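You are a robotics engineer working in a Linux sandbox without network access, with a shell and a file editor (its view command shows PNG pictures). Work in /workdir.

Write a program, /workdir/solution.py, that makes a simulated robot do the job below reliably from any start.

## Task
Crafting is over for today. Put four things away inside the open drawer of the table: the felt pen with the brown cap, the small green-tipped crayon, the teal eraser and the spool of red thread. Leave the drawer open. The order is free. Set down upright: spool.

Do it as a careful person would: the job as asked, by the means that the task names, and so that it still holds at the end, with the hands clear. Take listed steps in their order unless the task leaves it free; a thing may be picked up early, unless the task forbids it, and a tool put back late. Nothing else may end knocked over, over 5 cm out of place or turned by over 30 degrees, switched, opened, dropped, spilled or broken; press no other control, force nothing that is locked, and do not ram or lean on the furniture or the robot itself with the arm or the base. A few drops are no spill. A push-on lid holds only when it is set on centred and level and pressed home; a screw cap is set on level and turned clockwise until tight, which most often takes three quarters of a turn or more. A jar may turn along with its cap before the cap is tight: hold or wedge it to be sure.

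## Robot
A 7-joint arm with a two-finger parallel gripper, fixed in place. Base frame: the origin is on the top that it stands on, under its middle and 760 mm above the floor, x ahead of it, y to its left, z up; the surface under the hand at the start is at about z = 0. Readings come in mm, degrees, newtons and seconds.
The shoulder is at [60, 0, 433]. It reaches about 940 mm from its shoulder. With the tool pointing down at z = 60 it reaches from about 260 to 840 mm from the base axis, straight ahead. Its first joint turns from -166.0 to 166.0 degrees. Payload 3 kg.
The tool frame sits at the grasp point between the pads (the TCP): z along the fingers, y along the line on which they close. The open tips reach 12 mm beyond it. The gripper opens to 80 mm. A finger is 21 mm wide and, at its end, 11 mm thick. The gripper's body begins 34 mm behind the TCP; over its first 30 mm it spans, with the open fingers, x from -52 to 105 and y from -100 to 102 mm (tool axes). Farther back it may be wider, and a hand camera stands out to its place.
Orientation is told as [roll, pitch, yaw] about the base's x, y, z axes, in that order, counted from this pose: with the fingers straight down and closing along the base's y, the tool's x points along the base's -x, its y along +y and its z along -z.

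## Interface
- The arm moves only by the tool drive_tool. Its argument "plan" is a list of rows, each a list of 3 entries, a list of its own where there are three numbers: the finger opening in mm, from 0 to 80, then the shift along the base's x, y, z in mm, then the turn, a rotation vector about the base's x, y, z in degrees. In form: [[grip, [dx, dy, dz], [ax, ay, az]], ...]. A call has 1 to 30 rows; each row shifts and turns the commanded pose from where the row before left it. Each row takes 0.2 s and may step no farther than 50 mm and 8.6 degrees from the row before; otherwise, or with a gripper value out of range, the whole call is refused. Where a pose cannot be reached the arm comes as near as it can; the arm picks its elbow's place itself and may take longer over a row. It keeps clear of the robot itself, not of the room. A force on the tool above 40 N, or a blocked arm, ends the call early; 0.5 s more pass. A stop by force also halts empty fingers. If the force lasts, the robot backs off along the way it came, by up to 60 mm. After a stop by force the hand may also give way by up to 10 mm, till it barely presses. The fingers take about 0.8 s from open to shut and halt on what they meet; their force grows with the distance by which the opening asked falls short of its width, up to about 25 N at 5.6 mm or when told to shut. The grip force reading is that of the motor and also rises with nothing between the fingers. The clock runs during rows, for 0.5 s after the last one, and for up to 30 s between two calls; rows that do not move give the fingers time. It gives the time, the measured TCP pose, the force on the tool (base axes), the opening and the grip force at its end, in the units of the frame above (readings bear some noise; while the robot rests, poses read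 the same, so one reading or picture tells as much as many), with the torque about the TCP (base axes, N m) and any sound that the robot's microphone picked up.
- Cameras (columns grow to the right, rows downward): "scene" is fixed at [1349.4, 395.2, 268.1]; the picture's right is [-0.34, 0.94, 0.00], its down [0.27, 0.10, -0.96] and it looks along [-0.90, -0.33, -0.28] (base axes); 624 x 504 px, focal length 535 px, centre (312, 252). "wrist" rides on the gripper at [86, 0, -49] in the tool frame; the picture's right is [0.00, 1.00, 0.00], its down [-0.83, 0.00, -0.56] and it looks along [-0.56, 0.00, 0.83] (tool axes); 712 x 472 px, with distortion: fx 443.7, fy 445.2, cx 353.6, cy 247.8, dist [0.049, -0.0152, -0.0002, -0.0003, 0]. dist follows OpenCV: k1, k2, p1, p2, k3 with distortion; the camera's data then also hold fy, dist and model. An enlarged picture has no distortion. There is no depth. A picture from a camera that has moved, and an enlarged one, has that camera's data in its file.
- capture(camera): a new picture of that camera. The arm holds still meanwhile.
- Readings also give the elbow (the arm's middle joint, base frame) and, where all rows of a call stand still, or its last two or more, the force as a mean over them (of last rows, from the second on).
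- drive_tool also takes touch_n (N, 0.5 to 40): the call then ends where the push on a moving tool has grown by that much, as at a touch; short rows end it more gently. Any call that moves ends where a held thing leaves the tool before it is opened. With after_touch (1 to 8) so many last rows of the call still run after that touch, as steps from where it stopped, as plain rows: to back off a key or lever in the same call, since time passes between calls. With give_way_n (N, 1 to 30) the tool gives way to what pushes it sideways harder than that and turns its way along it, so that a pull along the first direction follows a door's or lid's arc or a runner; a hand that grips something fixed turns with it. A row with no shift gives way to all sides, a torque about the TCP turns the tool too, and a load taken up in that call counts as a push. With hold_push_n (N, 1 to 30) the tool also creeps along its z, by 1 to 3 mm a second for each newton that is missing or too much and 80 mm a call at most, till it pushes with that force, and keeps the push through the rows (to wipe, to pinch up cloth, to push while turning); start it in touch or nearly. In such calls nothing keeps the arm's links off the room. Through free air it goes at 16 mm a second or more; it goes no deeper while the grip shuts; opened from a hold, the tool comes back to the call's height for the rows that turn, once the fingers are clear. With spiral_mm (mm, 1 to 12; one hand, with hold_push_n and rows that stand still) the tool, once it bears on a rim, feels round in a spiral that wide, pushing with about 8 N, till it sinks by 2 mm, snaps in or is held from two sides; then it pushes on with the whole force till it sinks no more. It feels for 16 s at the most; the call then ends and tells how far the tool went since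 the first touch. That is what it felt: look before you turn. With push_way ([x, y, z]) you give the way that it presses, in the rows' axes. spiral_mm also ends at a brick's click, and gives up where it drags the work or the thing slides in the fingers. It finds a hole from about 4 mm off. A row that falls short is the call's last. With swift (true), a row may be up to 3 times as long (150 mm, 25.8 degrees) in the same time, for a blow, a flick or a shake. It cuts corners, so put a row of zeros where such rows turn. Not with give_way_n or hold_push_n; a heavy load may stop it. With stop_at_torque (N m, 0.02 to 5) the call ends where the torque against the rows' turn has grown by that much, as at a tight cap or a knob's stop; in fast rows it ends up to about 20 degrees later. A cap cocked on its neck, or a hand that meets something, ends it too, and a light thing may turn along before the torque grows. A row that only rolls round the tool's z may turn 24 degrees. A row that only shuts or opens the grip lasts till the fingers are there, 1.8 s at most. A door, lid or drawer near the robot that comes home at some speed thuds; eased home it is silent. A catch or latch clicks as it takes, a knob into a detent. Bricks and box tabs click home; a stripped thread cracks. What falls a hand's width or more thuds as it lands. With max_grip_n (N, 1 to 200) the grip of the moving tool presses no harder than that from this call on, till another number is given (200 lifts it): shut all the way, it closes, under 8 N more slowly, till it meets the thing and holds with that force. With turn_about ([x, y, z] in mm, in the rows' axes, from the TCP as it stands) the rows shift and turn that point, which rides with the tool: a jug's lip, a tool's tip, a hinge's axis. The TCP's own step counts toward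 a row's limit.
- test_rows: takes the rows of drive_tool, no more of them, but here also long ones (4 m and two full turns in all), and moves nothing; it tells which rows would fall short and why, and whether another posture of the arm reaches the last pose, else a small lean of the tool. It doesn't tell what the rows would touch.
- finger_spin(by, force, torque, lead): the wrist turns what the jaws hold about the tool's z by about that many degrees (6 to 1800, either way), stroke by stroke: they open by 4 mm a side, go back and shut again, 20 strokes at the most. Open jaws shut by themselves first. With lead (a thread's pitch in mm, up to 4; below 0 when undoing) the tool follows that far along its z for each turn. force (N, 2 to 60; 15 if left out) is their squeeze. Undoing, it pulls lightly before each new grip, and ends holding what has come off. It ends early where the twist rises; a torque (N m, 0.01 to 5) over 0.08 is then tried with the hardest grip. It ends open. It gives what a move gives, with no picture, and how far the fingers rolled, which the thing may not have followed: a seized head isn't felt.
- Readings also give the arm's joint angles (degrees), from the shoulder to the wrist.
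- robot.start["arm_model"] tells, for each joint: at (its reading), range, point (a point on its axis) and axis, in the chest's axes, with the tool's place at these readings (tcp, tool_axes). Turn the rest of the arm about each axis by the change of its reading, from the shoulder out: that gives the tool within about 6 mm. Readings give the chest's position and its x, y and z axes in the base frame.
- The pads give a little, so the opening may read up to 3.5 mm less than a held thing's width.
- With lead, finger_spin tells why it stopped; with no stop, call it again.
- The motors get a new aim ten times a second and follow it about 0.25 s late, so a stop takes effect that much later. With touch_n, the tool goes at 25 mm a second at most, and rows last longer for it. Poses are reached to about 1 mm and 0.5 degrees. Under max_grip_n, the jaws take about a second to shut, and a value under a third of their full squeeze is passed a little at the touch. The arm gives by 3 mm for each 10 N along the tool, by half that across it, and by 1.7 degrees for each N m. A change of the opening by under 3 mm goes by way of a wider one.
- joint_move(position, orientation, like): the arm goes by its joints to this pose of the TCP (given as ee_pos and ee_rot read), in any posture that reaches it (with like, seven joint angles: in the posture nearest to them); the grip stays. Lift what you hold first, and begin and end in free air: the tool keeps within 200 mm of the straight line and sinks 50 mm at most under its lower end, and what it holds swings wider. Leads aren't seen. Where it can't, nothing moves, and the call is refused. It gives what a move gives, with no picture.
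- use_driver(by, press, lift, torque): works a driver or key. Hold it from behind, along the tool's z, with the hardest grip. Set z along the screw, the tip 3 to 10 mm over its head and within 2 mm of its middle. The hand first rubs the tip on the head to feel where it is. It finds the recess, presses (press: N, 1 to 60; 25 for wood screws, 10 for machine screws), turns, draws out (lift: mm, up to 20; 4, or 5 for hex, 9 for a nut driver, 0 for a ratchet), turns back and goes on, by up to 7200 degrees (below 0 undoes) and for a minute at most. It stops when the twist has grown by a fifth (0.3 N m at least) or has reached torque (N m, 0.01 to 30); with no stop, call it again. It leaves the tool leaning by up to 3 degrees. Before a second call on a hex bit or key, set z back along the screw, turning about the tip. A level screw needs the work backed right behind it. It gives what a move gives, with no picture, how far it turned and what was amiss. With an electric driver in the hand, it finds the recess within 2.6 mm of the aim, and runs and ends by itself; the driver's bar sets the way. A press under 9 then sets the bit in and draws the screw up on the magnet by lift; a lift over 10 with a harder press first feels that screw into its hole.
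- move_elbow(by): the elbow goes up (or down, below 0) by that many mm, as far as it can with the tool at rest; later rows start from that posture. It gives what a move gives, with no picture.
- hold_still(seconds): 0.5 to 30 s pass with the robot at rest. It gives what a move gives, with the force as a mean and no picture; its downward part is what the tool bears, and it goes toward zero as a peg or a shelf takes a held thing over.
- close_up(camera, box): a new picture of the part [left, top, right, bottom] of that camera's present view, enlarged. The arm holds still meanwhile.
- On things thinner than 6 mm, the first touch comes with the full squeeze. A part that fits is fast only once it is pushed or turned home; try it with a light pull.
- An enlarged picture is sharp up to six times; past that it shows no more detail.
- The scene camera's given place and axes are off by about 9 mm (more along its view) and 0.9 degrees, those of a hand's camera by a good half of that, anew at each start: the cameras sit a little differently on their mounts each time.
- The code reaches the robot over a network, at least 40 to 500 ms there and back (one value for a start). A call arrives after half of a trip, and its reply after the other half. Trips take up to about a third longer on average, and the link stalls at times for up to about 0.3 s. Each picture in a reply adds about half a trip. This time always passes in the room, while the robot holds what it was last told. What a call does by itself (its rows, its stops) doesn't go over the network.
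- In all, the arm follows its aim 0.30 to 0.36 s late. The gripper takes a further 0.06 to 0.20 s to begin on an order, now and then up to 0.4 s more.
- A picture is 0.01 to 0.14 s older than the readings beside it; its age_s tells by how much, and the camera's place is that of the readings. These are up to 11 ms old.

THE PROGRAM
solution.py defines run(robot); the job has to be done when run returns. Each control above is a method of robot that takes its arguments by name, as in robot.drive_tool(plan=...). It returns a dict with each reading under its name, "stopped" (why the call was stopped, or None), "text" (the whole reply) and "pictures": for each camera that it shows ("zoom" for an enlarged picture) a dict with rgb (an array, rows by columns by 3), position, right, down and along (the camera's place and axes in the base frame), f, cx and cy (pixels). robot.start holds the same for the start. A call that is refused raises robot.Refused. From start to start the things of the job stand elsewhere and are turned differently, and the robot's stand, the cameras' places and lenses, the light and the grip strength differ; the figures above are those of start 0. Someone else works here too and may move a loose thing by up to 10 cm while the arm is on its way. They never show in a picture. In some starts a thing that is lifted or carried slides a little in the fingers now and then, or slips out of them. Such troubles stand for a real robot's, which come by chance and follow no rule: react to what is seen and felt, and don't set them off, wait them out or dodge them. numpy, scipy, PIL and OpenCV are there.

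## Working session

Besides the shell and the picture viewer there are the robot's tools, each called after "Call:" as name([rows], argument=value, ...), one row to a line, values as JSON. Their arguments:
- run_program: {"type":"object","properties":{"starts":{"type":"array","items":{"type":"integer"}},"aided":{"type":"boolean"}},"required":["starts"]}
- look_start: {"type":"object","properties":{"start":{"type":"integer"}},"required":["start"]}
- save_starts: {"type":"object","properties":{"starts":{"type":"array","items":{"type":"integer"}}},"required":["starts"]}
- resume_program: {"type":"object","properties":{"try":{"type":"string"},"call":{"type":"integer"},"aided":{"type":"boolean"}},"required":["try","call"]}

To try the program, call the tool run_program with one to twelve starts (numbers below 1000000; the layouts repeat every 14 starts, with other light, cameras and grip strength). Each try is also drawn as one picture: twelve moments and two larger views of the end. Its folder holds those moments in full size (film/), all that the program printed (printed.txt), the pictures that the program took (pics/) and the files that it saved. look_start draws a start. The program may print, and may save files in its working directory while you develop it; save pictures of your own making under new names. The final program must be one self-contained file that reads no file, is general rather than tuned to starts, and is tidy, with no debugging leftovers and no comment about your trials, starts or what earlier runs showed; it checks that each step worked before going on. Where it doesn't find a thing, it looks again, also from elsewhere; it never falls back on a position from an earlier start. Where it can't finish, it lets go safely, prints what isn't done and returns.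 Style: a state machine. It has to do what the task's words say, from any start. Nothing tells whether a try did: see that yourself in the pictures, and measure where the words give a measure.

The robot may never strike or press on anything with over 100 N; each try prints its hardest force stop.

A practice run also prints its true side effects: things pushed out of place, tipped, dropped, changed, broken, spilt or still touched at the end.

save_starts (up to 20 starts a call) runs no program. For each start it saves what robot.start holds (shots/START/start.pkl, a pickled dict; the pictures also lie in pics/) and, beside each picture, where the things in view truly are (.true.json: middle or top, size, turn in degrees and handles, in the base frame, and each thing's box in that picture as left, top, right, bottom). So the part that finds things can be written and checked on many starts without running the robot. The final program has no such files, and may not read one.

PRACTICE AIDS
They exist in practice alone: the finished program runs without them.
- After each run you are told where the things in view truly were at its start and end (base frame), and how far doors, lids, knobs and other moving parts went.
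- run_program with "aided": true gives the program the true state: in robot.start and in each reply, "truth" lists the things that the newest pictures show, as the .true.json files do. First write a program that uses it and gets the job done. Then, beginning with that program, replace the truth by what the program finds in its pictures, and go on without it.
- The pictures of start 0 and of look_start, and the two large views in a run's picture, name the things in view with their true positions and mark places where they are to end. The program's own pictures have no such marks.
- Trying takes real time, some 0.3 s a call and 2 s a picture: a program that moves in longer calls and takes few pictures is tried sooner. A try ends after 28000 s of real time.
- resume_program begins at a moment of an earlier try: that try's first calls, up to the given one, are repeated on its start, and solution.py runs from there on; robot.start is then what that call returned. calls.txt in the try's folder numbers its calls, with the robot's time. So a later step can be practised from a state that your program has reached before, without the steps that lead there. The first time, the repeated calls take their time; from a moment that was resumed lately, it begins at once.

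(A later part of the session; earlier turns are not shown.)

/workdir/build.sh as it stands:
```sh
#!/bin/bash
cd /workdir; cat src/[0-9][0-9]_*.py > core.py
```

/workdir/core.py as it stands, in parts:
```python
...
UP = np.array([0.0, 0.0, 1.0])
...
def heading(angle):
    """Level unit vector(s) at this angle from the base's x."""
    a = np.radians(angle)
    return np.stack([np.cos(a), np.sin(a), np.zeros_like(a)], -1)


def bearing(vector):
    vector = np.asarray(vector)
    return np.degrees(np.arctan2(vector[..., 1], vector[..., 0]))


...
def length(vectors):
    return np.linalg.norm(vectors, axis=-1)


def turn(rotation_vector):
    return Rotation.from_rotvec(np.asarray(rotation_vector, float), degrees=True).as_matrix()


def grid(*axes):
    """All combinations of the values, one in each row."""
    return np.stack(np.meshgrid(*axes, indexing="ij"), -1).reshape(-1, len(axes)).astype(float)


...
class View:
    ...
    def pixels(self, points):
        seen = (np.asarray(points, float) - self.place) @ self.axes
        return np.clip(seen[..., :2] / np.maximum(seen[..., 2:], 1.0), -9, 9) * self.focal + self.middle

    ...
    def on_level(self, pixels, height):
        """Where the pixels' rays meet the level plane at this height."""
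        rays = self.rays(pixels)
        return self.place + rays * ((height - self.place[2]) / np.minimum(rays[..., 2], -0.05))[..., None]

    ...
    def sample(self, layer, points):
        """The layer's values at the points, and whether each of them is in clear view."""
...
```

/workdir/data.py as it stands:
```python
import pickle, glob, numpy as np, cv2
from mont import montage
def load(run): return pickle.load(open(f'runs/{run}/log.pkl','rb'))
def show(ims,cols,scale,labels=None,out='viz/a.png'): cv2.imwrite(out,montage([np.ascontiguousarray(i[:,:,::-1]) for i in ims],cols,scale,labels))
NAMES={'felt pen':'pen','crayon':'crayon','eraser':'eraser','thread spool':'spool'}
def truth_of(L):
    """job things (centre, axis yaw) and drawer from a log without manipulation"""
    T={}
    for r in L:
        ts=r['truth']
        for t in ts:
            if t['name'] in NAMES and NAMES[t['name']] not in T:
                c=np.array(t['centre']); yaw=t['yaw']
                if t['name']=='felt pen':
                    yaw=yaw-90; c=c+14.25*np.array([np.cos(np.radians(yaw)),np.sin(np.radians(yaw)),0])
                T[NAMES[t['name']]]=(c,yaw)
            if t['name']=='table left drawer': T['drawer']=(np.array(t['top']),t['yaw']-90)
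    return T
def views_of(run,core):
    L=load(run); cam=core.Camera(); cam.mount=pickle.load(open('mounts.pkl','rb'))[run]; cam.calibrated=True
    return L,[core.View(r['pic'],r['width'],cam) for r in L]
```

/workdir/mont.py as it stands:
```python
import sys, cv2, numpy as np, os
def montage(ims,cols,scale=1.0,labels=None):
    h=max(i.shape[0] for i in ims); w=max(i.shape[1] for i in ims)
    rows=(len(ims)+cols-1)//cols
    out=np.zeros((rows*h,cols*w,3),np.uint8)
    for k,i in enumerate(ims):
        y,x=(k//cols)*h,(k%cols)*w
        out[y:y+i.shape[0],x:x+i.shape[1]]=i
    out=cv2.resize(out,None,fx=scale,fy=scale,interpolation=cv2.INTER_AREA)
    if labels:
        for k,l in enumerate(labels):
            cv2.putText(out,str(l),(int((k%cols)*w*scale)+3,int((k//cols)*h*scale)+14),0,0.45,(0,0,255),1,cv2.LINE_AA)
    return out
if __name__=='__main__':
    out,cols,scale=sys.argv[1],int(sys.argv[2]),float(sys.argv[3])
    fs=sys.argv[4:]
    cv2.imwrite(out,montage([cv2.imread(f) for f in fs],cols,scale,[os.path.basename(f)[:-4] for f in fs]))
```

View /workdir/viz/a.png

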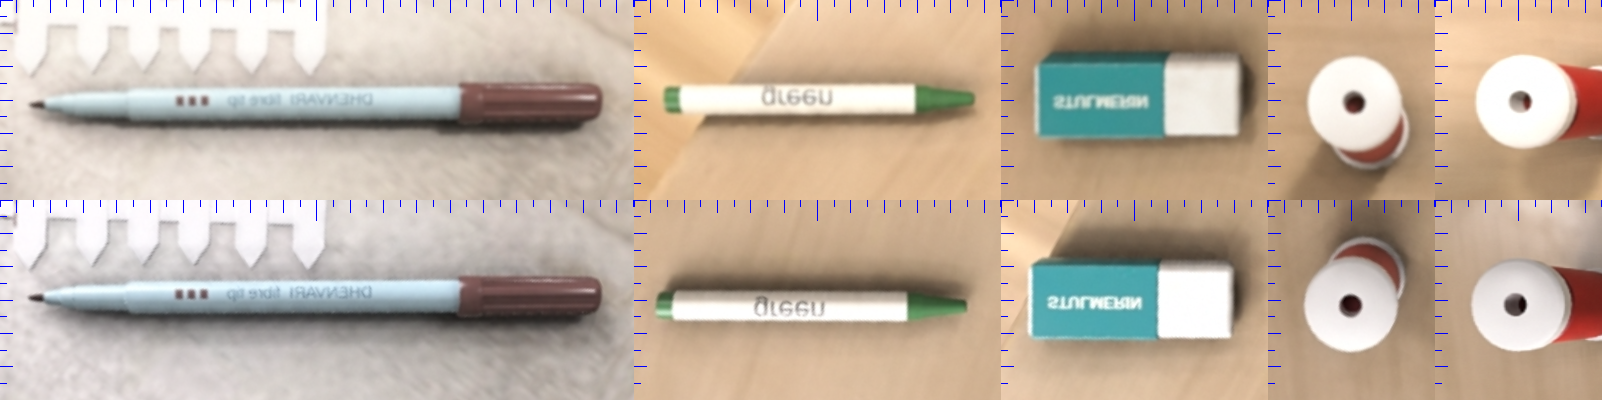

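```bash
cd /workdir; cat > /tmp/x.py <<'E'
import core
from core import *
from data import *
import matplotlib
E
python3 -c "import matplotlib" 2>&1; cat > /tmp/x.py <<'E'
import core
from core import *
from data import *
np.set_printoptions(precision=2,suppress=True,linewidth=220)
parts={'barrel':('pen',np.arange(-50,35,3.),0,1.5),'cap':('pen',np.arange(50,80,2.),0,2),'board':('pen',np.arange(20,80,3.),0,22),'tip':('crayon',np.arange(32,39,1.),0,.7),'end':('crayon',np.arange(-44.5,-42.4,1.),0,1),'paper':('crayon',np.arange(-35,25,3.),0,1),
 'wood':('crayon',np.arange(-10,30,3.),-4,25),'teal':('eraser',np.arange(-24,4,2.),6,6.5),'white':('eraser',np.arange(14,26,2.),6,4),'red':('spool',None,0,0)}
S={k:[] for k in parts}
for s in (0,1,2,3,4,5,6,7,8,9,11,13):
    L,V=views_of(f'007_start{s}',core); T=truth_of(L); line={k:[] for k in parts}
    for r,v in zip(L,V):
        f=np.log(v.rgb.astype(np.float32)+12); f=np.dstack([f[...,0]-f[...,1],f[...,2]-f[...,1],f.mean(2)])
        for k,(n,xs,dz,w) in parts.items():
            c,yaw=T[n]
            if k=='red':
                d=(v.place-c); 
                if np.hypot(*d[:2])<0.3*d[2]: continue
                d=d*[1,1,0]; d/=length(d); P=c+12.5*d+np.arange(-8,5.)[:,None]*UP
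            else: P=np.vstack([c+dz*UP+xs[:,None]*heading(yaw)+sg*w*heading(yaw+90) for sg in(-1,1)])
            val,ok=v.sample(f,P)
            if ok.all(): line[k].append(np.median(val,0)); S[k].append(np.median(val,0))
    print(s,' '.join(f"{k} {np.median(line[k],0)[:2]}" for k in ('board','wood','white','barrel','cap','tip','teal','red')),'board sd',np.std(line['board'],0)[:2])
im=np.full((700,1100,3),255,np.uint8)
col=dict(barrel=(230,170,80),cap=(40,60,120),board=(150,150,150),tip=(0,160,0),end=(0,230,120),paper=(200,0,200),wood=(60,170,230),teal=(150,150,0),white=(0,0,0),red=(0,0,255))
X=lambda a:int(550+a*330); Y=lambda b:int(250-b*330*1.4)
for t in np.arange(-1.5,1.6,.25): cv2.line(im,(X(t),0),(X(t),700),(225,)*3); cv2.line(im,(0,Y(t)),(1100,Y(t)),(225,)*3); cv2.putText(im,'%.2f'%t,(X(t),690),0,.4,0); cv2.putText(im,'%.2f'%t,(0,Y(t)),0,.4,0)
for i,(k,v) in enumerate(S.items()):
    cv2.putText(im,k,(1000,20+16*i),0,.5,col[k])
    for a,b,l in v: cv2.circle(im,(X(a),Y(b)),2,col[k],-1)
cv2.imwrite('viz/a.png',im)
E
python3 - < /tmp/x.py
```

```text
Traceback (most recent call last):
  File "<string>", line 1, in <module>
    import matplotlib
ModuleNotFoundError: No module named 'matplotlib'
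0 board [ 0.03 -0.01] wood [ 0.13 -0.15] white [0. 0.] barrel [-0.11  0.06] cap [ 0.27 -0.01] tip [-0.32 -0.35] teal [-0.83  0.05] red [ 0.91 -0.11] board sd [0. 0.]
1 board [ 0.08 -0.04] wood [ 0.18 -0.2 ] white [ 0.02 -0.02] barrel [-0.08  0.04] cap [ 0.3  -0.04] tip [-0.31 -0.43] teal [-1.    0.02] red [ 1.02 -0.16] board sd [0. 0.]
2 board [ 0.03 -0.02] wood [ 0.15 -0.18] white [ 0.02 -0.01] barrel [-0.1   0.06] cap [ 0.26 -0.01] tip [-0.2  -0.23] teal [-0.83  0.04] red [ 0.93 -0.11] board sd [0. 0.]
3 board [0.03 0.01] wood [ 0.12 -0.14] white [0.02 0.01] barrel [-0.1   0.08] cap [0.3  0.02] tip [-0.21 -0.33] teal [-0.8   0.07] red [ 0.96 -0.12] board sd [0. 0.]
4 board [ 0.06 -0.07] wood [ 0.17 -0.22] white [ 0.02 -0.04] barrel [-0.07  0.01] cap [ 0.31 -0.07] tip [-0.32 -0.43] teal [-0.68 -0.01] red [ 1.02 -0.2 ] board sd [0. 0.]
5 board [ 0.05 -0.02] wood [ 0.16 -0.18] white [0.01 0.  ] barrel [-0.1   0.07] cap [ 0.29 -0.01] tip [-0.14 -0.2 ] teal [-0.57  0.04] red [ 0.96 -0.2 ] board sd [0. 0.]
6 board [-0.02  0.03] wood [ 0.08 -0.11] white [-0.04  0.05] barrel [-0.17  0.11] cap [0.23 0.01] tip [-0.33 -0.22] teal [-0.66  0.11] red [ 0.85 -0.08] board sd [0. 0.]
7 board [ 0.04 -0.03] wood [ 0.16 -0.21] white [ 0.04 -0.02] barrel [-0.11  0.06] cap [ 0.27 -0.02] tip [-0.24 -0.34] teal [-0.68  0.03] red [ 1.   -0.14] board sd [0. 0.]
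8 board [ 0.06 -0.03] wood [ 0.17 -0.17] white [ 0.   -0.01] barrel [-0.06  0.03] cap [ 0.31 -0.03] tip [-0.25 -0.35] teal [-0.38  0.03] red [ 0.95 -0.14] board sd [0. 0.]
9 board [ 0.04 -0.03] wood [ 0.1  -0.09] white [ 0.02 -0.01] barrel [-0.11  0.05] cap [ 0.26 -0.02] tip [-0.27 -0.39] teal [-0.72  0.03] red [ 0.94 -0.16] board sd [0. 0.]
11 board [ 0.03 -0.08] wood [ 0.16 -0.25] white [ 0.03 -0.07] barrel [-0.11  0.01] cap [ 0.27 -0.07] tip [-0.32 -0.42] teal [-0.8  -0.02] red [ 1.18 -0.19] board sd [0. 0.]
13 board [ 0.07 -0.09] wood [ 0.19 -0.25] white [ 0. -0.] barrel [-0.08 -0.01] cap [ 0.3  -0.09] tip [-0.18 -0.32] teal [-0.42 -0.03] red [ 0.93 -0.23] board sd [0. 0.]
```

View /workdir/viz/a.png

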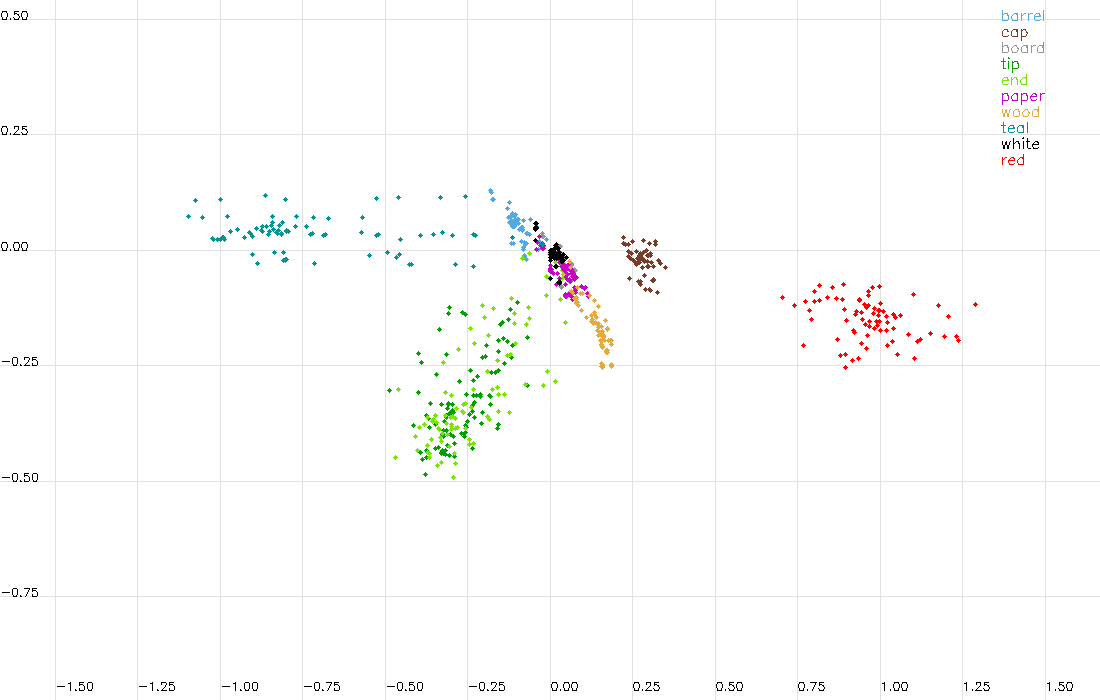

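```bash
cd /workdir; cat > src/40_things.py <<'E'


# ---------------------------------------------------------------- the things and how they look

@dataclass(frozen=True)
class Colour:
    """A colour, told by log(R/G), log(B/G) and log brightness."""
    weights: tuple      # their mix that sets the colour off from its surroundings
    usual: float        # by how much it usually does
    faint: float        # by how much at least
    tint: tuple         # range of the green-to-magenta tint, which no lamp changes
    warmth: tuple       # range of log(R/B)
    trust: float = 1.0

    def fits(self, shades):
        tint, warmth = shades[..., 0] + 0.8 * shades[..., 1], shades[..., 0] - shades[..., 1]
        return ((tint > self.tint[0]) & (tint < self.tint[1])
                & (warmth > self.warmth[0]) & (warmth < self.warmth[1]))


GREEN = Colour((-1.0, -0.8, 0.0), 0.35, 0.10, (-2.0, -0.10), (-0.30, 0.55))
TEAL = Colour((-1.0, 0.0, 0.0), 0.50, 0.16, (-3.0, -0.14), (-3.0, -0.17))
RED = Colour((1.0, 0.8, 0.0), 0.70, 0.25, (0.38, 3.0), (0.45, 3.0))
BROWN = Colour((1.0, 0.8, -0.1), 0.28, 0.12, (0.11, 0.46), (0.03, 0.62))
BLUE = Colour((-1.0, 0.6, 0.0), 0.16, 0.07, (-0.20, 0.03), (-0.50, 0.10))
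WHITE = Colour((-0.5, 0.7, 1.0), 0.40, 0.25, (-0.15, 0.20), (-0.30, 0.40), trust=0.3)


def rod(start, end, radius, end_radius=None):
    """Corner points of a cylinder or cone along x."""
    ring = heading(np.arange(0, 360, 22.5))[:, [2, 0, 1]]
    return np.vstack([ring * radius + [start, 0, 0], ring * (end_radius or radius) + [end, 0, 0]])


def block(start, end, width, height):
    return grid([start, end], [-width / 2, width / 2], [-height / 2, height / 2])


@dataclass(frozen=True, eq=False)
class Kind:
    """What a thing is: coloured parts in a row along x; the first is the one to search for."""
    name: str
    parts: tuple
    size: tuple
    postures: tuple     # turns from lying flat in which it rests
    patch: tuple        # range of the area that its first part shows

    @property
    def corners(self):
        return np.vstack([points for _, points in self.parts])


FLAT, ON_EDGE, ON_END = (0, 0, 0), (90, 0, 0), (0, -90, 0)
PEN = Kind("felt pen", ((BROWN, rod(43, 85.5, 5.6)), (BLUE, rod(-72, 43, 4.3, 4.8)), (BLUE, rod(-83, -72, 1.5, 4))),
           (171, 10, 10), (FLAT,), (110, 900))
CRAYON = Kind("crayon", ((GREEN, rod(29, 46, 3.8, 1.7)), (WHITE, rod(-41, 29, 4.1)), (GREEN, rod(-46, -41, 3.8))),
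              (92, 8, 8), (FLAT,), (12, 300))
ERASER = Kind("eraser", ((TEAL, block(-30, 8.5, 22.5, 12.4)), (WHITE, block(8.5, 31, 22, 12))),
              (62, 22, 12), (FLAT, ON_EDGE), (250, 2000))
SPOOL = Kind("spool", ((RED, rod(-18, 18, 12.7)), (WHITE, rod(18, 21.5, 14)), (WHITE, rod(-21.5, -18, 14))),
             (43, 28, 28), (ON_END, FLAT), (50, 1700))
KINDS = (PEN, CRAYON, ERASER, SPOOL)


@dataclass(frozen=True, eq=False)
class Thing:
    """A thing at a place; sureness tells from 0 to 1 how well the pictures bear it out."""
    kind: Kind
    centre: np.ndarray
    axes: np.ndarray
    sureness: float = 0.0

    def placed(self, points):
        return self.centre + points @ self.axes.T

    def moved(self, shift, rotation=(0, 0, 0)):
        return replace(self, centre=self.centre + shift, axes=cv2.Rodrigues(np.radians(rotation))[0] @ self.axes)

    @property
    def bottom(self):
        return self.placed(self.kind.corners)[:, 2].min()

    @property
    def top(self):
        return self.placed(self.kind.corners)[:, 2].max()

    @property
    def upright(self):
        return abs(self.axes[2, 0]) > 0.75


def shades_of(rgb):
    logs = np.log(rgb.astype(np.float32) + 12)
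    return np.dstack([logs[..., 0] - logs[..., 1], logs[..., 2] - logs[..., 1], logs.mean(2)])


class Cutout:
    """The part of a view round some guesses of a thing, with the evidence for each of its colours."""

    PIXELS = 22000

    def __init__(self, view, guesses, margin=12.0):
        self.view, self.kind = view, guesses[0].kind
        corners = np.vstack([guess.placed(self.kind.corners) for guess in guesses])
        outline = np.clip(view.pixels(corners), -20, view.size + 20)
        scale = max(view.scale(guesses[0].centre), 0.05)
        middle, size, angle = cv2.minAreaRect(outline.astype(np.float32))
        size = np.array(size) + 2 * margin / scale
        zoom = np.sqrt(self.PIXELS / size.prod())
        self.warp = cv2.getRotationMatrix2D(middle, angle, zoom)
        self.warp[:, 2] += size * zoom / 2 - middle
        size = tuple((size * zoom).astype(int))
        self.pixel = scale / zoom
        smooth = cv2.GaussianBlur(view.rgb, (0, 0), max(0.5 / zoom, 0.5))
        self.shades = shades_of(cv2.warpAffine(smooth, self.warp, size))
        self.clear = cv2.warpAffine(view.clear.view(np.uint8), self.warp, size, flags=cv2.INTER_NEAREST) > 0
        window = np.ones((int((1.7 * self.kind.size[1] + 6) / self.pixel) | 1,) * 2, np.uint8)
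        self.contrast = {}
        for colour in {colour for colour, _ in self.kind.parts}:
            layer = self.shades @ np.float32(colour.weights)
            layer[~self.clear] = np.percentile(layer[self.clear], 30) if self.clear.any() else 0
            ground = cv2.morphologyEx(cv2.medianBlur(layer, 5), cv2.MORPH_OPEN, window)
            self.contrast[colour] = layer - ground
        self.index = np.arange(self.clear.size)
        self.weigh({colour: colour.usual for colour in self.contrast})

    def weigh(self, levels):
        self.levels = levels
        gains = [colour.trust * (np.clip(self.contrast[colour] / levels[colour], 0, 1) - 0.5) * self.clear
                 for colour, _ in self.kind.parts]
        self.gains = np.stack([np.zeros_like(gains[0])] + gains).ravel()

    def adapt(self, thing):
        """Measures by how much each colour stands out here."""
        drawn, levels = self.draw(thing), {}
        for colour, contrast in self.contrast.items():
            numbers = [n for n, (own, _) in enumerate(self.kind.parts, 1) if own is colour]
            inside = contrast[np.isin(drawn, numbers) & self.clear]
            levels[colour] = max(np.percentile(inside, 75), colour.faint) if len(inside) else colour.usual
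        self.weigh(levels)

    def draw(self, thing):
        """The number of the part that each pixel would show."""
        drawn = np.zeros(self.clear.shape, np.uint8)
        eye = (self.view.place - thing.centre) @ thing.axes[:, 0]
        parts = [(number, points) for number, (_, points) in enumerate(self.kind.parts, 1)]
        for number, points in sorted(parts, key=lambda p: -max(p[1][0, 0] - eye, eye - p[1][-1, 0])):
            at = self.view.pixels(thing.placed(points)) @ self.warp[:, :2].T + self.warp[:, 2]
            cv2.fillConvexPoly(drawn, cv2.convexHull((at * 16).astype(np.int32)), number, shift=4)
        return drawn

    def score(self, thing):
        return float(self.gains[self.draw(thing).ravel().astype(int) * self.clear.size + self.index].sum())

    def sureness(self, thing):
        """How well the worst of the coloured parts in view fills its place and no more, in its own hue."""
        drawn = self.draw(thing)
        away = cv2.distanceTransform((drawn == 0).view(np.uint8), cv2.DIST_L2, 3) * self.pixel
        blur = 1.0 + 2.0 * self.view.scale(thing.centre)
        marks = []
        for number, (colour, points) in enumerate(self.kind.parts, 1):
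            inside = (drawn == number) & self.clear
            if colour is WHITE or inside.sum() * self.pixel ** 2 < 12:
                continue
            near = cv2.distanceTransform((~inside).view(np.uint8), cv2.DIST_L2, 3) * self.pixel
            around = self.clear & (away > blur) & (near < blur + 5)
            evidence = np.clip(self.contrast[colour] / self.levels[colour], 0, 1)
            strongest = inside & (evidence >= np.median(evidence[inside]))
            hue = colour.fits(np.median(self.shades[strongest], axis=0))
            mark = evidence[inside].mean() - (evidence[around].mean() if around.any() else 0)
            marks.append(mark * (1.0 if hue else 0.3))
        return min(marks, default=0.0)


def fitted(thing, views, moves, rounds=(3.0, 1.0)):
    """The thing, moved by multiples of the given (shift, rotation) steps till it matches the views."""
    moves = [(np.array(shift, float), np.array(rotation, float)) for shift, rotation in moves]
    for size in rounds:
        cutouts = [Cutout(view, [thing]) for view in views]
        for cutout in cutouts:
            cutout.adapt(thing)
        best = sum(cutout.score(thing) for cutout in cutouts)
        for step in (size, size / 2, size / 4):
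            for _ in range(5):
                before = best
                for (shift, rotation), sign in itertools.product(moves, (step, -step)):
                    trial = thing.moved(shift * sign, rotation * sign)
                    score = sum(cutout.score(trial) for cutout in cutouts)
                    if score > best:
                        thing, best = trial, score
                if best == before:
                    break
    return replace(thing, sureness=float(np.mean([cutout.sureness(thing) for cutout in cutouts])))


def level_moves(thing):
    """Steps of about 1 mm that leave the thing on its support."""
    still = np.zeros(3)
    if thing.upright:
        return [(heading(0), still), (heading(90), still)]
    along = heading(bearing(thing.axes[:, 0]))
    across, half = np.cross(UP, along), thing.kind.size[0] / 2
    swing = UP * np.degrees(1 / half)
    return [(along, still), (across, still), (across / 2, swing / 2), (across / 2, -swing / 2)]


def share_in_view(thing, view):
    ends = np.outer(np.linspace(-0.5, 0.5, 11), [thing.kind.size[0], 0, 0])
    return view.sample(view.rgb, thing.placed(ends))[1].mean()


def sightings(kind, view, support):
    """Everything in the view that looks like the kind; support(view, pixel) tells what lies under a pixel."""
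    colour, points = kind.parts[0]
    patches = colour.fits(shades_of(cv2.GaussianBlur(view.rgb, (0, 0), 0.8))) & view.clear
    _, _, stats, middles = cv2.connectedComponentsWithStats(patches.view(np.uint8))
    found = []
    for area, pixel in zip(stats[1:, cv2.CC_STAT_AREA], middles[1:]):
        level = support(view, pixel) if area >= 4 else None
        if level is None or not kind.patch[0] < area * view.scale(view.on_level(pixel, level)) ** 2 < kind.patch[1]:
            continue
        choices = []
        for posture in kind.postures:
            rest = turn(posture)
            anchor = view.on_level(pixel, level - (kind.corners @ rest.T)[:, 2].min())
            angles = [0.0] if posture == ON_END else np.linspace(0, 360, int(kind.size[0] * 0.6), endpoint=False)
            guesses = [Thing(kind, anchor - axes[:, 0] * points[:, 0].mean(), axes)
                       for axes in turn(np.outer(angles, UP)) @ rest]
            guess = max(guesses, key=Cutout(view, guesses).score)
            rough = fitted(guess, [view], level_moves(guess), rounds=(4.0,))
            if rough.sureness > 0.1:
                sight = (rough.centre - view.place) / length(rough.centre - view.place)
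                choices.append(fitted(rough, [view], level_moves(rough) + [(sight * 2, np.zeros(3))], rounds=(2.0,)))
        if len(choices) > 1:
            both = Cutout(view, choices)
            both.adapt(choices[0])
            choices = [max(choices, key=both.score)]
        found += [thing for thing in choices if share_in_view(thing, view) > 0.6]
    return sorted(found, key=lambda thing: -thing.sureness)
E
./build.sh; cat > evaldet.py <<'E'
import core, sys, time
from core import *
from data import *
from multiprocessing import Pool
cv2.setNumThreads(1)
K={'pen':PEN,'crayon':CRAYON,'eraser':ERASER,'spool':SPOOL}
def one(s):
    L,V=views_of(f'007_start{s}',core); T=truth_of(L); out=[]
    dc,dy=T['drawer']
    def support(view,px):
        p=view.on_level(px,0.)
        if (p-dc)@heading(dy)<-70: return 0. if length(p[:2])<950 else None
        q=view.on_level(px,-113.)-dc
        return -113. if abs(q@heading(dy+90))<200 and q@heading(dy)<150 else None
    for i,(r,v) in enumerate(zip(L,V)):
        for n,k in K.items():
            t=time.time(); S=sightings(k,v,support); dt=time.time()-t
            c,yaw=T[n]; tt=Thing(k,c,turn(yaw*UP)@turn(k.postures[0])); vis=share_in_view(tt,v)
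            hit=None; 
            for x in S:
                ray=(c-v.place)/length(c-v.place); e=x.centre-c; lat=length(e-ray*(e@ray))
                ang=np.degrees(np.arccos(min(1,abs(x.axes[:,0]@tt.axes[:,0]))))
                if lat<20 and ang<25:
                    if hit is None: hit=(x.sureness,lat,e[2],ang,x.axes[2,2]<0.5 and n=='eraser')
                else: out.append(('fp',n,s,i,x.sureness,np.round(x.centre),round(lat),round(ang)))
            if vis>0.95: out.append(('tp',n,s,i,r['tag'],hit,dt))
    return out
if __name__=='__main__':
    t=time.time()
    with Pool(2) as p: R=sum(p.map(one,(0,1,2,3,4,5,6,7,8,9,11,13),1),[])
    pickle.dump(R,open('det.pkl','wb')); np.set_printoptions(precision=2,suppress=True,linewidth=200)
    for n in K:
        for grp in ('survey','close'):
            X=[r for r in R if r[0]=='tp' and r[1]==n and (r[4]=='survey')==(grp=='survey')]
            H=np.array([r[5] for r in X if r[5]],float)
            print(n,grp,len(X),'miss',[(r[2],r[3]) for r in X if not r[5]],'sure',np.percentile(H[:,0],[0,10,50]),'lat',np.percentile(H[:,1],[50,90,100]),'dz',np.percentile(H[:,2],[0,10,50,90,100]),'ang',np.percentile(H[:,3],[50,100]),'edge',H[:,4].sum(),'t %.2f'%np.mean([r[6] for r in X]))
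        F=sorted([r for r in R if r[0]=='fp' and r[1]==n],key=lambda r:-r[4])
        print('   fp',len(F),[(r[2],r[3],round(r[4],2),r[6],r[7]) for r in F[:8]])
    print(time.time()-t)
E
python3 evaldet.py
```

```text
pen survey 27 miss [] sure [0.59 0.62 0.68] lat [1.92 3.72 4.88] dz [-38.68 -26.01 -18.59 -15.4  -13.52] ang [0.1  0.65] edge 0.0 t 0.30
pen close 12 miss [] sure [0.64 0.68 0.73] lat [2.09 3.75 4.68] dz [-15.4  -15.4  -11.99 -10.51  -9.55] ang [0.1 0.7] edge 0.0 t 0.17
   fp 13 [(7, 9, 0.24, 406, 39), (7, 9, 0.23, 352, 37), (6, 7, 0.23, 428, 39), (6, 8, 0.22, 356, 36), (6, 6, 0.22, 448, 38), (6, 6, 0.2, 418, 38), (6, 9, 0.18, 633, 64), (7, 7, 0.15, 406, 38)]
crayon survey 45 miss [(3, 1), (8, 7), (9, 4)] sure [0.35 0.38 0.61] lat [1.15 2.17 3.27] dz [-18.11 -11.48  -7.7   -2.86  -0.84] ang [0.4  2.04] edge 0.0 t 0.85
crayon close 42 miss [(0, 14), (9, 16)] sure [0.29 0.47 0.62] lat [ 1.07  1.91 12.01] dz [-6.51 -4.16 -2.81 -1.57 -0.73] ang [ 0.18 20.98] edge 0.0 t 0.45
   fp 309 [(13, 6, 0.8, 600, 5), (9, 5, 0.77, 599, 72), (7, 5, 0.77, 563, 26), (0, 10, 0.76, 533, 72), (8, 8, 0.75, 558, 57), (8, 10, 0.74, 485, 63), (11, 19, 0.71, 130, 35), (13, 8, 0.67, 586, 5)]
eraser survey 36 miss [] sure [0.72 0.75 0.79] lat [1.32 2.23 2.47] dz [-33.46 -32.29 -29.03 -19.47   5.25] ang [0.75 2.54] edge 3.0 t 0.25
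eraser close 45 miss [(7, 14), (8, 14)] sure [0.67 0.78 0.82] lat [1.18 1.86 2.45] dz [-30.64 -20.05 -11.26  -7.38  -4.83] ang [0.67 1.67] edge 0.0 t 0.20
   fp 22 [(9, 10, 0.85, 342, 79), (7, 10, 0.85, 340, 6), (13, 6, 0.79, 536, 86), (1, 9, 0.71, 391, 85), (1, 10, 0.71, 378, 84), (9, 4, 0.67, 515, 23), (11, 1, 0.65, 463, 43), (6, 12, 0.63, 11, 76)]
spool survey 44 miss [(3, 2), (4, 3), (4, 4)] sure [0.57 0.63 0.67] lat [1.16 1.75 2.69] dz [-25.73 -24.21 -10.1   -1.44   6.08] ang [0. 0.] edge 0.0 t 0.31
spool close 43 miss [(0, 17), (1, 13), (3, 13), (4, 13), (5, 13), (6, 13), (6, 15), (7, 13), (8, 11), (11, 17), (13, 11), (13, 13)] sure [0.57 0.65 0.76] lat [1.13 1.78 2.67] dz [-26.19 -14.05  -9.63   0.47   5.3 ] ang [0. 0.] edge 0.0 t 0.18
   fp 129 [(8, 9, 0.87, 649, 90), (9, 7, 0.86, 597, 90), (6, 7, 0.84, 652, 90), (1, 9, 0.84, 626, 90), (5, 7, 0.84, 627, 90), (7, 7, 0.84, 605, 90), (4, 7, 0.83, 634, 90), (5, 9, 0.82, 607, 90)]
126.32974743843079
```

```bash
cd /workdir && ls && ls src runs && cat src/10_head.py src/20_arm.py
```

```text
V0.pkl
build.sh
calib0.py
core.py
data.py
det.pkl
evaldet.py
geo.py
mont.py
mounts.pkl
pics
probe_head.py
runs
shots
solution.py
src
start0
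viz
runs:
002_start1
003_start0
004_start0
005_start0
006_start11
007_start0
007_start1
007_start11
007_start13
007_start2
007_start3
007_start4
007_start5
007_start6
007_start7
007_start8
007_start9

src:
10_head.py
20_arm.py
30_camera.py
40_things.py
collect.py
"""Put the felt pen, the green crayon, the eraser and the spool away in the open drawer.

The hand camera surveys the table, calibrates itself on what it sees and finds the drawer
and the things by fitting their shapes. A state machine then moves one thing at a time,
looks after every step, and ends with a look into the drawer.

Lengths are in mm and angles in degrees. A hand pose is [x, y, z, yaw, tilt x, tilt y].
"""
import itertools
from dataclasses import dataclass, replace

import cv2
import numpy as np
from scipy.optimize import least_squares
from scipy.spatial.transform import Rotation

# The robot
TOOL_DOWN = np.diag([-1.0, 1.0, -1.0])
SHOULDER = np.array([60.0, 0.0, 433.0])
WRIST_BACK, WRIST_ASIDE = 207.0, 88.0
STRETCH = (232.0, 710.0)
ROLL = (-105.0, 195.0)
FINGER_TIP = 12.0
CAMERA_AT = np.array([86.0, 0.0, -49.0])
CAMERA_AXES = np.array([[0.0, -0.827, -0.562], [1.0, 0.0, 0.0], [0.0, -0.562, 0.827]])

# The furniture
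ROOM_FLOOR = -760.0
TABLE_THICK = 26.0
DRAWER_FLOOR, DRAWER_RIM, PANEL_TOP = -113.0, -40.0, -30.0
DRAWER_HALF, WALL, PANEL, PANEL_HALF = 195.0, 10.0, 19.0, 214.0

UP = np.array([0.0, 0.0, 1.0])


# ---------------------------------------------------------------- geometry

def heading(angle):
    """Level unit vector(s) at this angle from the base's x."""
    a = np.radians(angle)
    return np.stack([np.cos(a), np.sin(a), np.zeros_like(a)], -1)


def bearing(vector):
    vector = np.asarray(vector)
    return np.degrees(np.arctan2(vector[..., 1], vector[..., 0]))


def azimuth(point):
    return bearing(np.asarray(point)[..., :2] - SHOULDER[:2])


def wrapped(angle, low=-180.0):
    return (angle - low) % 360.0 + low


def length(vectors):
    return np.linalg.norm(vectors, axis=-1)


def turn(rotation_vector):
    return Rotation.from_rotvec(np.asarray(rotation_vector, float), degrees=True).as_matrix()


def grid(*axes):
    """All combinations of the values, one in each row."""
    return np.stack(np.meshgrid(*axes, indexing="ij"), -1).reshape(-1, len(axes)).astype(float)


def span(low, high, step):
    return np.linspace(low, high, int(np.ceil((high - low) / step)) + 1)


def attitude(pose):
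    """The tool's axes, as columns, for one pose or many."""
    pose = np.asarray(pose, float)
    tilt = np.concatenate([pose[..., 4:6], np.zeros_like(pose[..., :1])], -1)
    return turn(tilt) @ turn(pose[..., 3:4] * UP) @ TOOL_DOWN


def pose_of(position, axes):
    """The pose(s) with this position and these tool axes, the yaw wound as the wrist has it."""
    pivot = np.cross(-UP, axes[..., 2])
    sine = np.maximum(length(pivot), 1e-9)
    tilt = pivot * (np.degrees(np.arctan2(sine, -axes[..., 2, 2])) / sine)[..., None]
    yaw = bearing(-(turn(-tilt) @ axes)[..., 0])
    yaw = azimuth(position) + wrapped(yaw - azimuth(position), sum(ROLL) / 2 - 180)
    return np.concatenate([position, yaw[..., None], tilt[..., :2]], -1)


def raised(pose, by):
    return pose + np.array([0, 0, by, 0, 0, 0])


def wrist_of(pose, axes):
    """Where the forearm meets the wrist."""
    along = axes[..., 2]
    hub = pose[..., :3] - WRIST_BACK * along
    inward = SHOULDER - hub
    inward = inward - along * np.sum(inward * along, -1, keepdims=True)
    return hub + WRIST_ASIDE * inward / length(inward)[..., None]


def in_reach(pose, axes):
    stretch = length(wrist_of(pose, axes) - SHOULDER)
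    roll = pose[..., 3] - azimuth(pose)
    return ((stretch > STRETCH[0]) & (stretch < STRETCH[1]) & (roll > ROLL[0]) & (roll < ROLL[1])
            & (np.abs(azimuth(pose)) < 125))


def brought_in_reach(poses):
    """The poses, shifted towards or away from the robot as far as the arm needs it."""
    poses = np.array(poses, float)
    arm = wrist_of(poses, attitude(poses)) - SHOULDER
    near, far = (np.sqrt(np.maximum(limit ** 2 - arm[..., 2] ** 2, 0)) for limit in STRETCH)
    out = heading(azimuth(poses))
    now = np.sum(arm * out, -1)
    poses[..., :3] += out * (np.clip(now, near, far) - now)[..., None]
    return poses


def straight(a, b, step, turn_step=7.0):
    """Poses along the line from a (left out) to b."""
    count = max(length(b[:3] - a[:3]) / step, (abs(b[3] - a[3]) + length(b[4:] - a[4:])) / turn_step)
    return np.linspace(a, b, int(count) + 2)[1:]


def swept(a, b, step, turn_step=7.0):
    """Poses from a (left out) to b on a curve round the robot."""
    ends = np.array([a, b])
    angle, radius = azimuth(ends), length(ends[:, :2] - SHOULDER[:2])
    way = length(np.array([np.radians(np.ptp(angle)) * radius.max(), np.ptp(radius), b[2] - a[2]]))
    count = max(way / step, (abs(b[3] - a[3]) + length(b[4:] - a[4:])) / turn_step)
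    poses = np.linspace(a, b, int(count) + 2)
    poses[:, :2] = (SHOULDER + heading(np.linspace(*angle, len(poses)))
                    * np.linspace(*radius, len(poses))[:, None])[:, :2]
    poses[:-1] = brought_in_reach(poses[:-1])
    return poses[1:]


# ---------------------------------------------------------------- the arm

class Arm:
    """Moves the hand along poses and keeps the newest readings."""

    def __init__(self, robot):
        self.robot = robot
        self.reading = robot.start
        self.aim = self.pose
        self.grip = float(np.clip(self.width, 0, 80))

    @property
    def pose(self):
        axes = Rotation.from_euler("xyz", self.reading["ee_rot"], degrees=True).as_matrix()
        return pose_of(np.array(self.reading["ee_pos"], float), axes @ TOOL_DOWN)

    @property
    def width(self):
        return float(self.reading["gripper_width"])

    def rows(self, poses):
        """The plan that leads through the poses, with steps that are too long split up."""
        path = [self.aim]
        for pose in poses:
            path.extend(straight(path[-1], pose, 49.0, 8.4))
        path = np.array(path)
        axes = attitude(path)
        turns = Rotation.from_matrix(axes[1:] @ axes[:-1].swapaxes(1, 2)).as_rotvec(degrees=True)
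        shifts = np.diff(path[:, :3], axis=0)
        return [[self.grip, s.tolist(), t.tolist()] for s, t in zip(shifts, turns)], path[1:]

    def follow(self, poses, grip=None, touch=None):
        """Goes through the poses. False if the arm was stopped or fell short."""
        if grip is not None:
            self.grip = float(np.clip(grip, 0, 80))
        plan, path = self.rows(poses)
        options = {} if touch is None else {"touch_n": touch}
        for first in range(0, len(plan), 30):
            self.reading = self.robot.drive_tool(plan=plan[first:first + 30], **options)
            self.aim = path[first:first + 30][-1]
            if self.reading["stopped"] or length(self.pose[:3] - self.aim[:3]) > 8:
                self.aim = self.pose
                return False
        return True

    def set_grip(self, opening):
        self.follow([self.aim], grip=opening)

    def can_follow(self, poses):
        """Asks the robot whether it reaches all of the poses."""
        chosen = np.unique(np.linspace(0, len(poses) - 1, 29).round().astype(int))
        path = np.vstack([self.aim, np.asarray(poses)[chosen]])
        axes = attitude(path)
        turns = Rotation.from_matrix(axes[1:] @ axes[:-1].swapaxes(1, 2)).as_rotvec(degrees=True)
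        shifts = np.diff(path[:, :3], axis=0)
        answer = self.robot.test_rows(plan=[[self.grip, s.tolist(), t.tolist()] for s, t in zip(shifts, turns)])
        return "row" not in str(answer.get("would fall short", ""))
```

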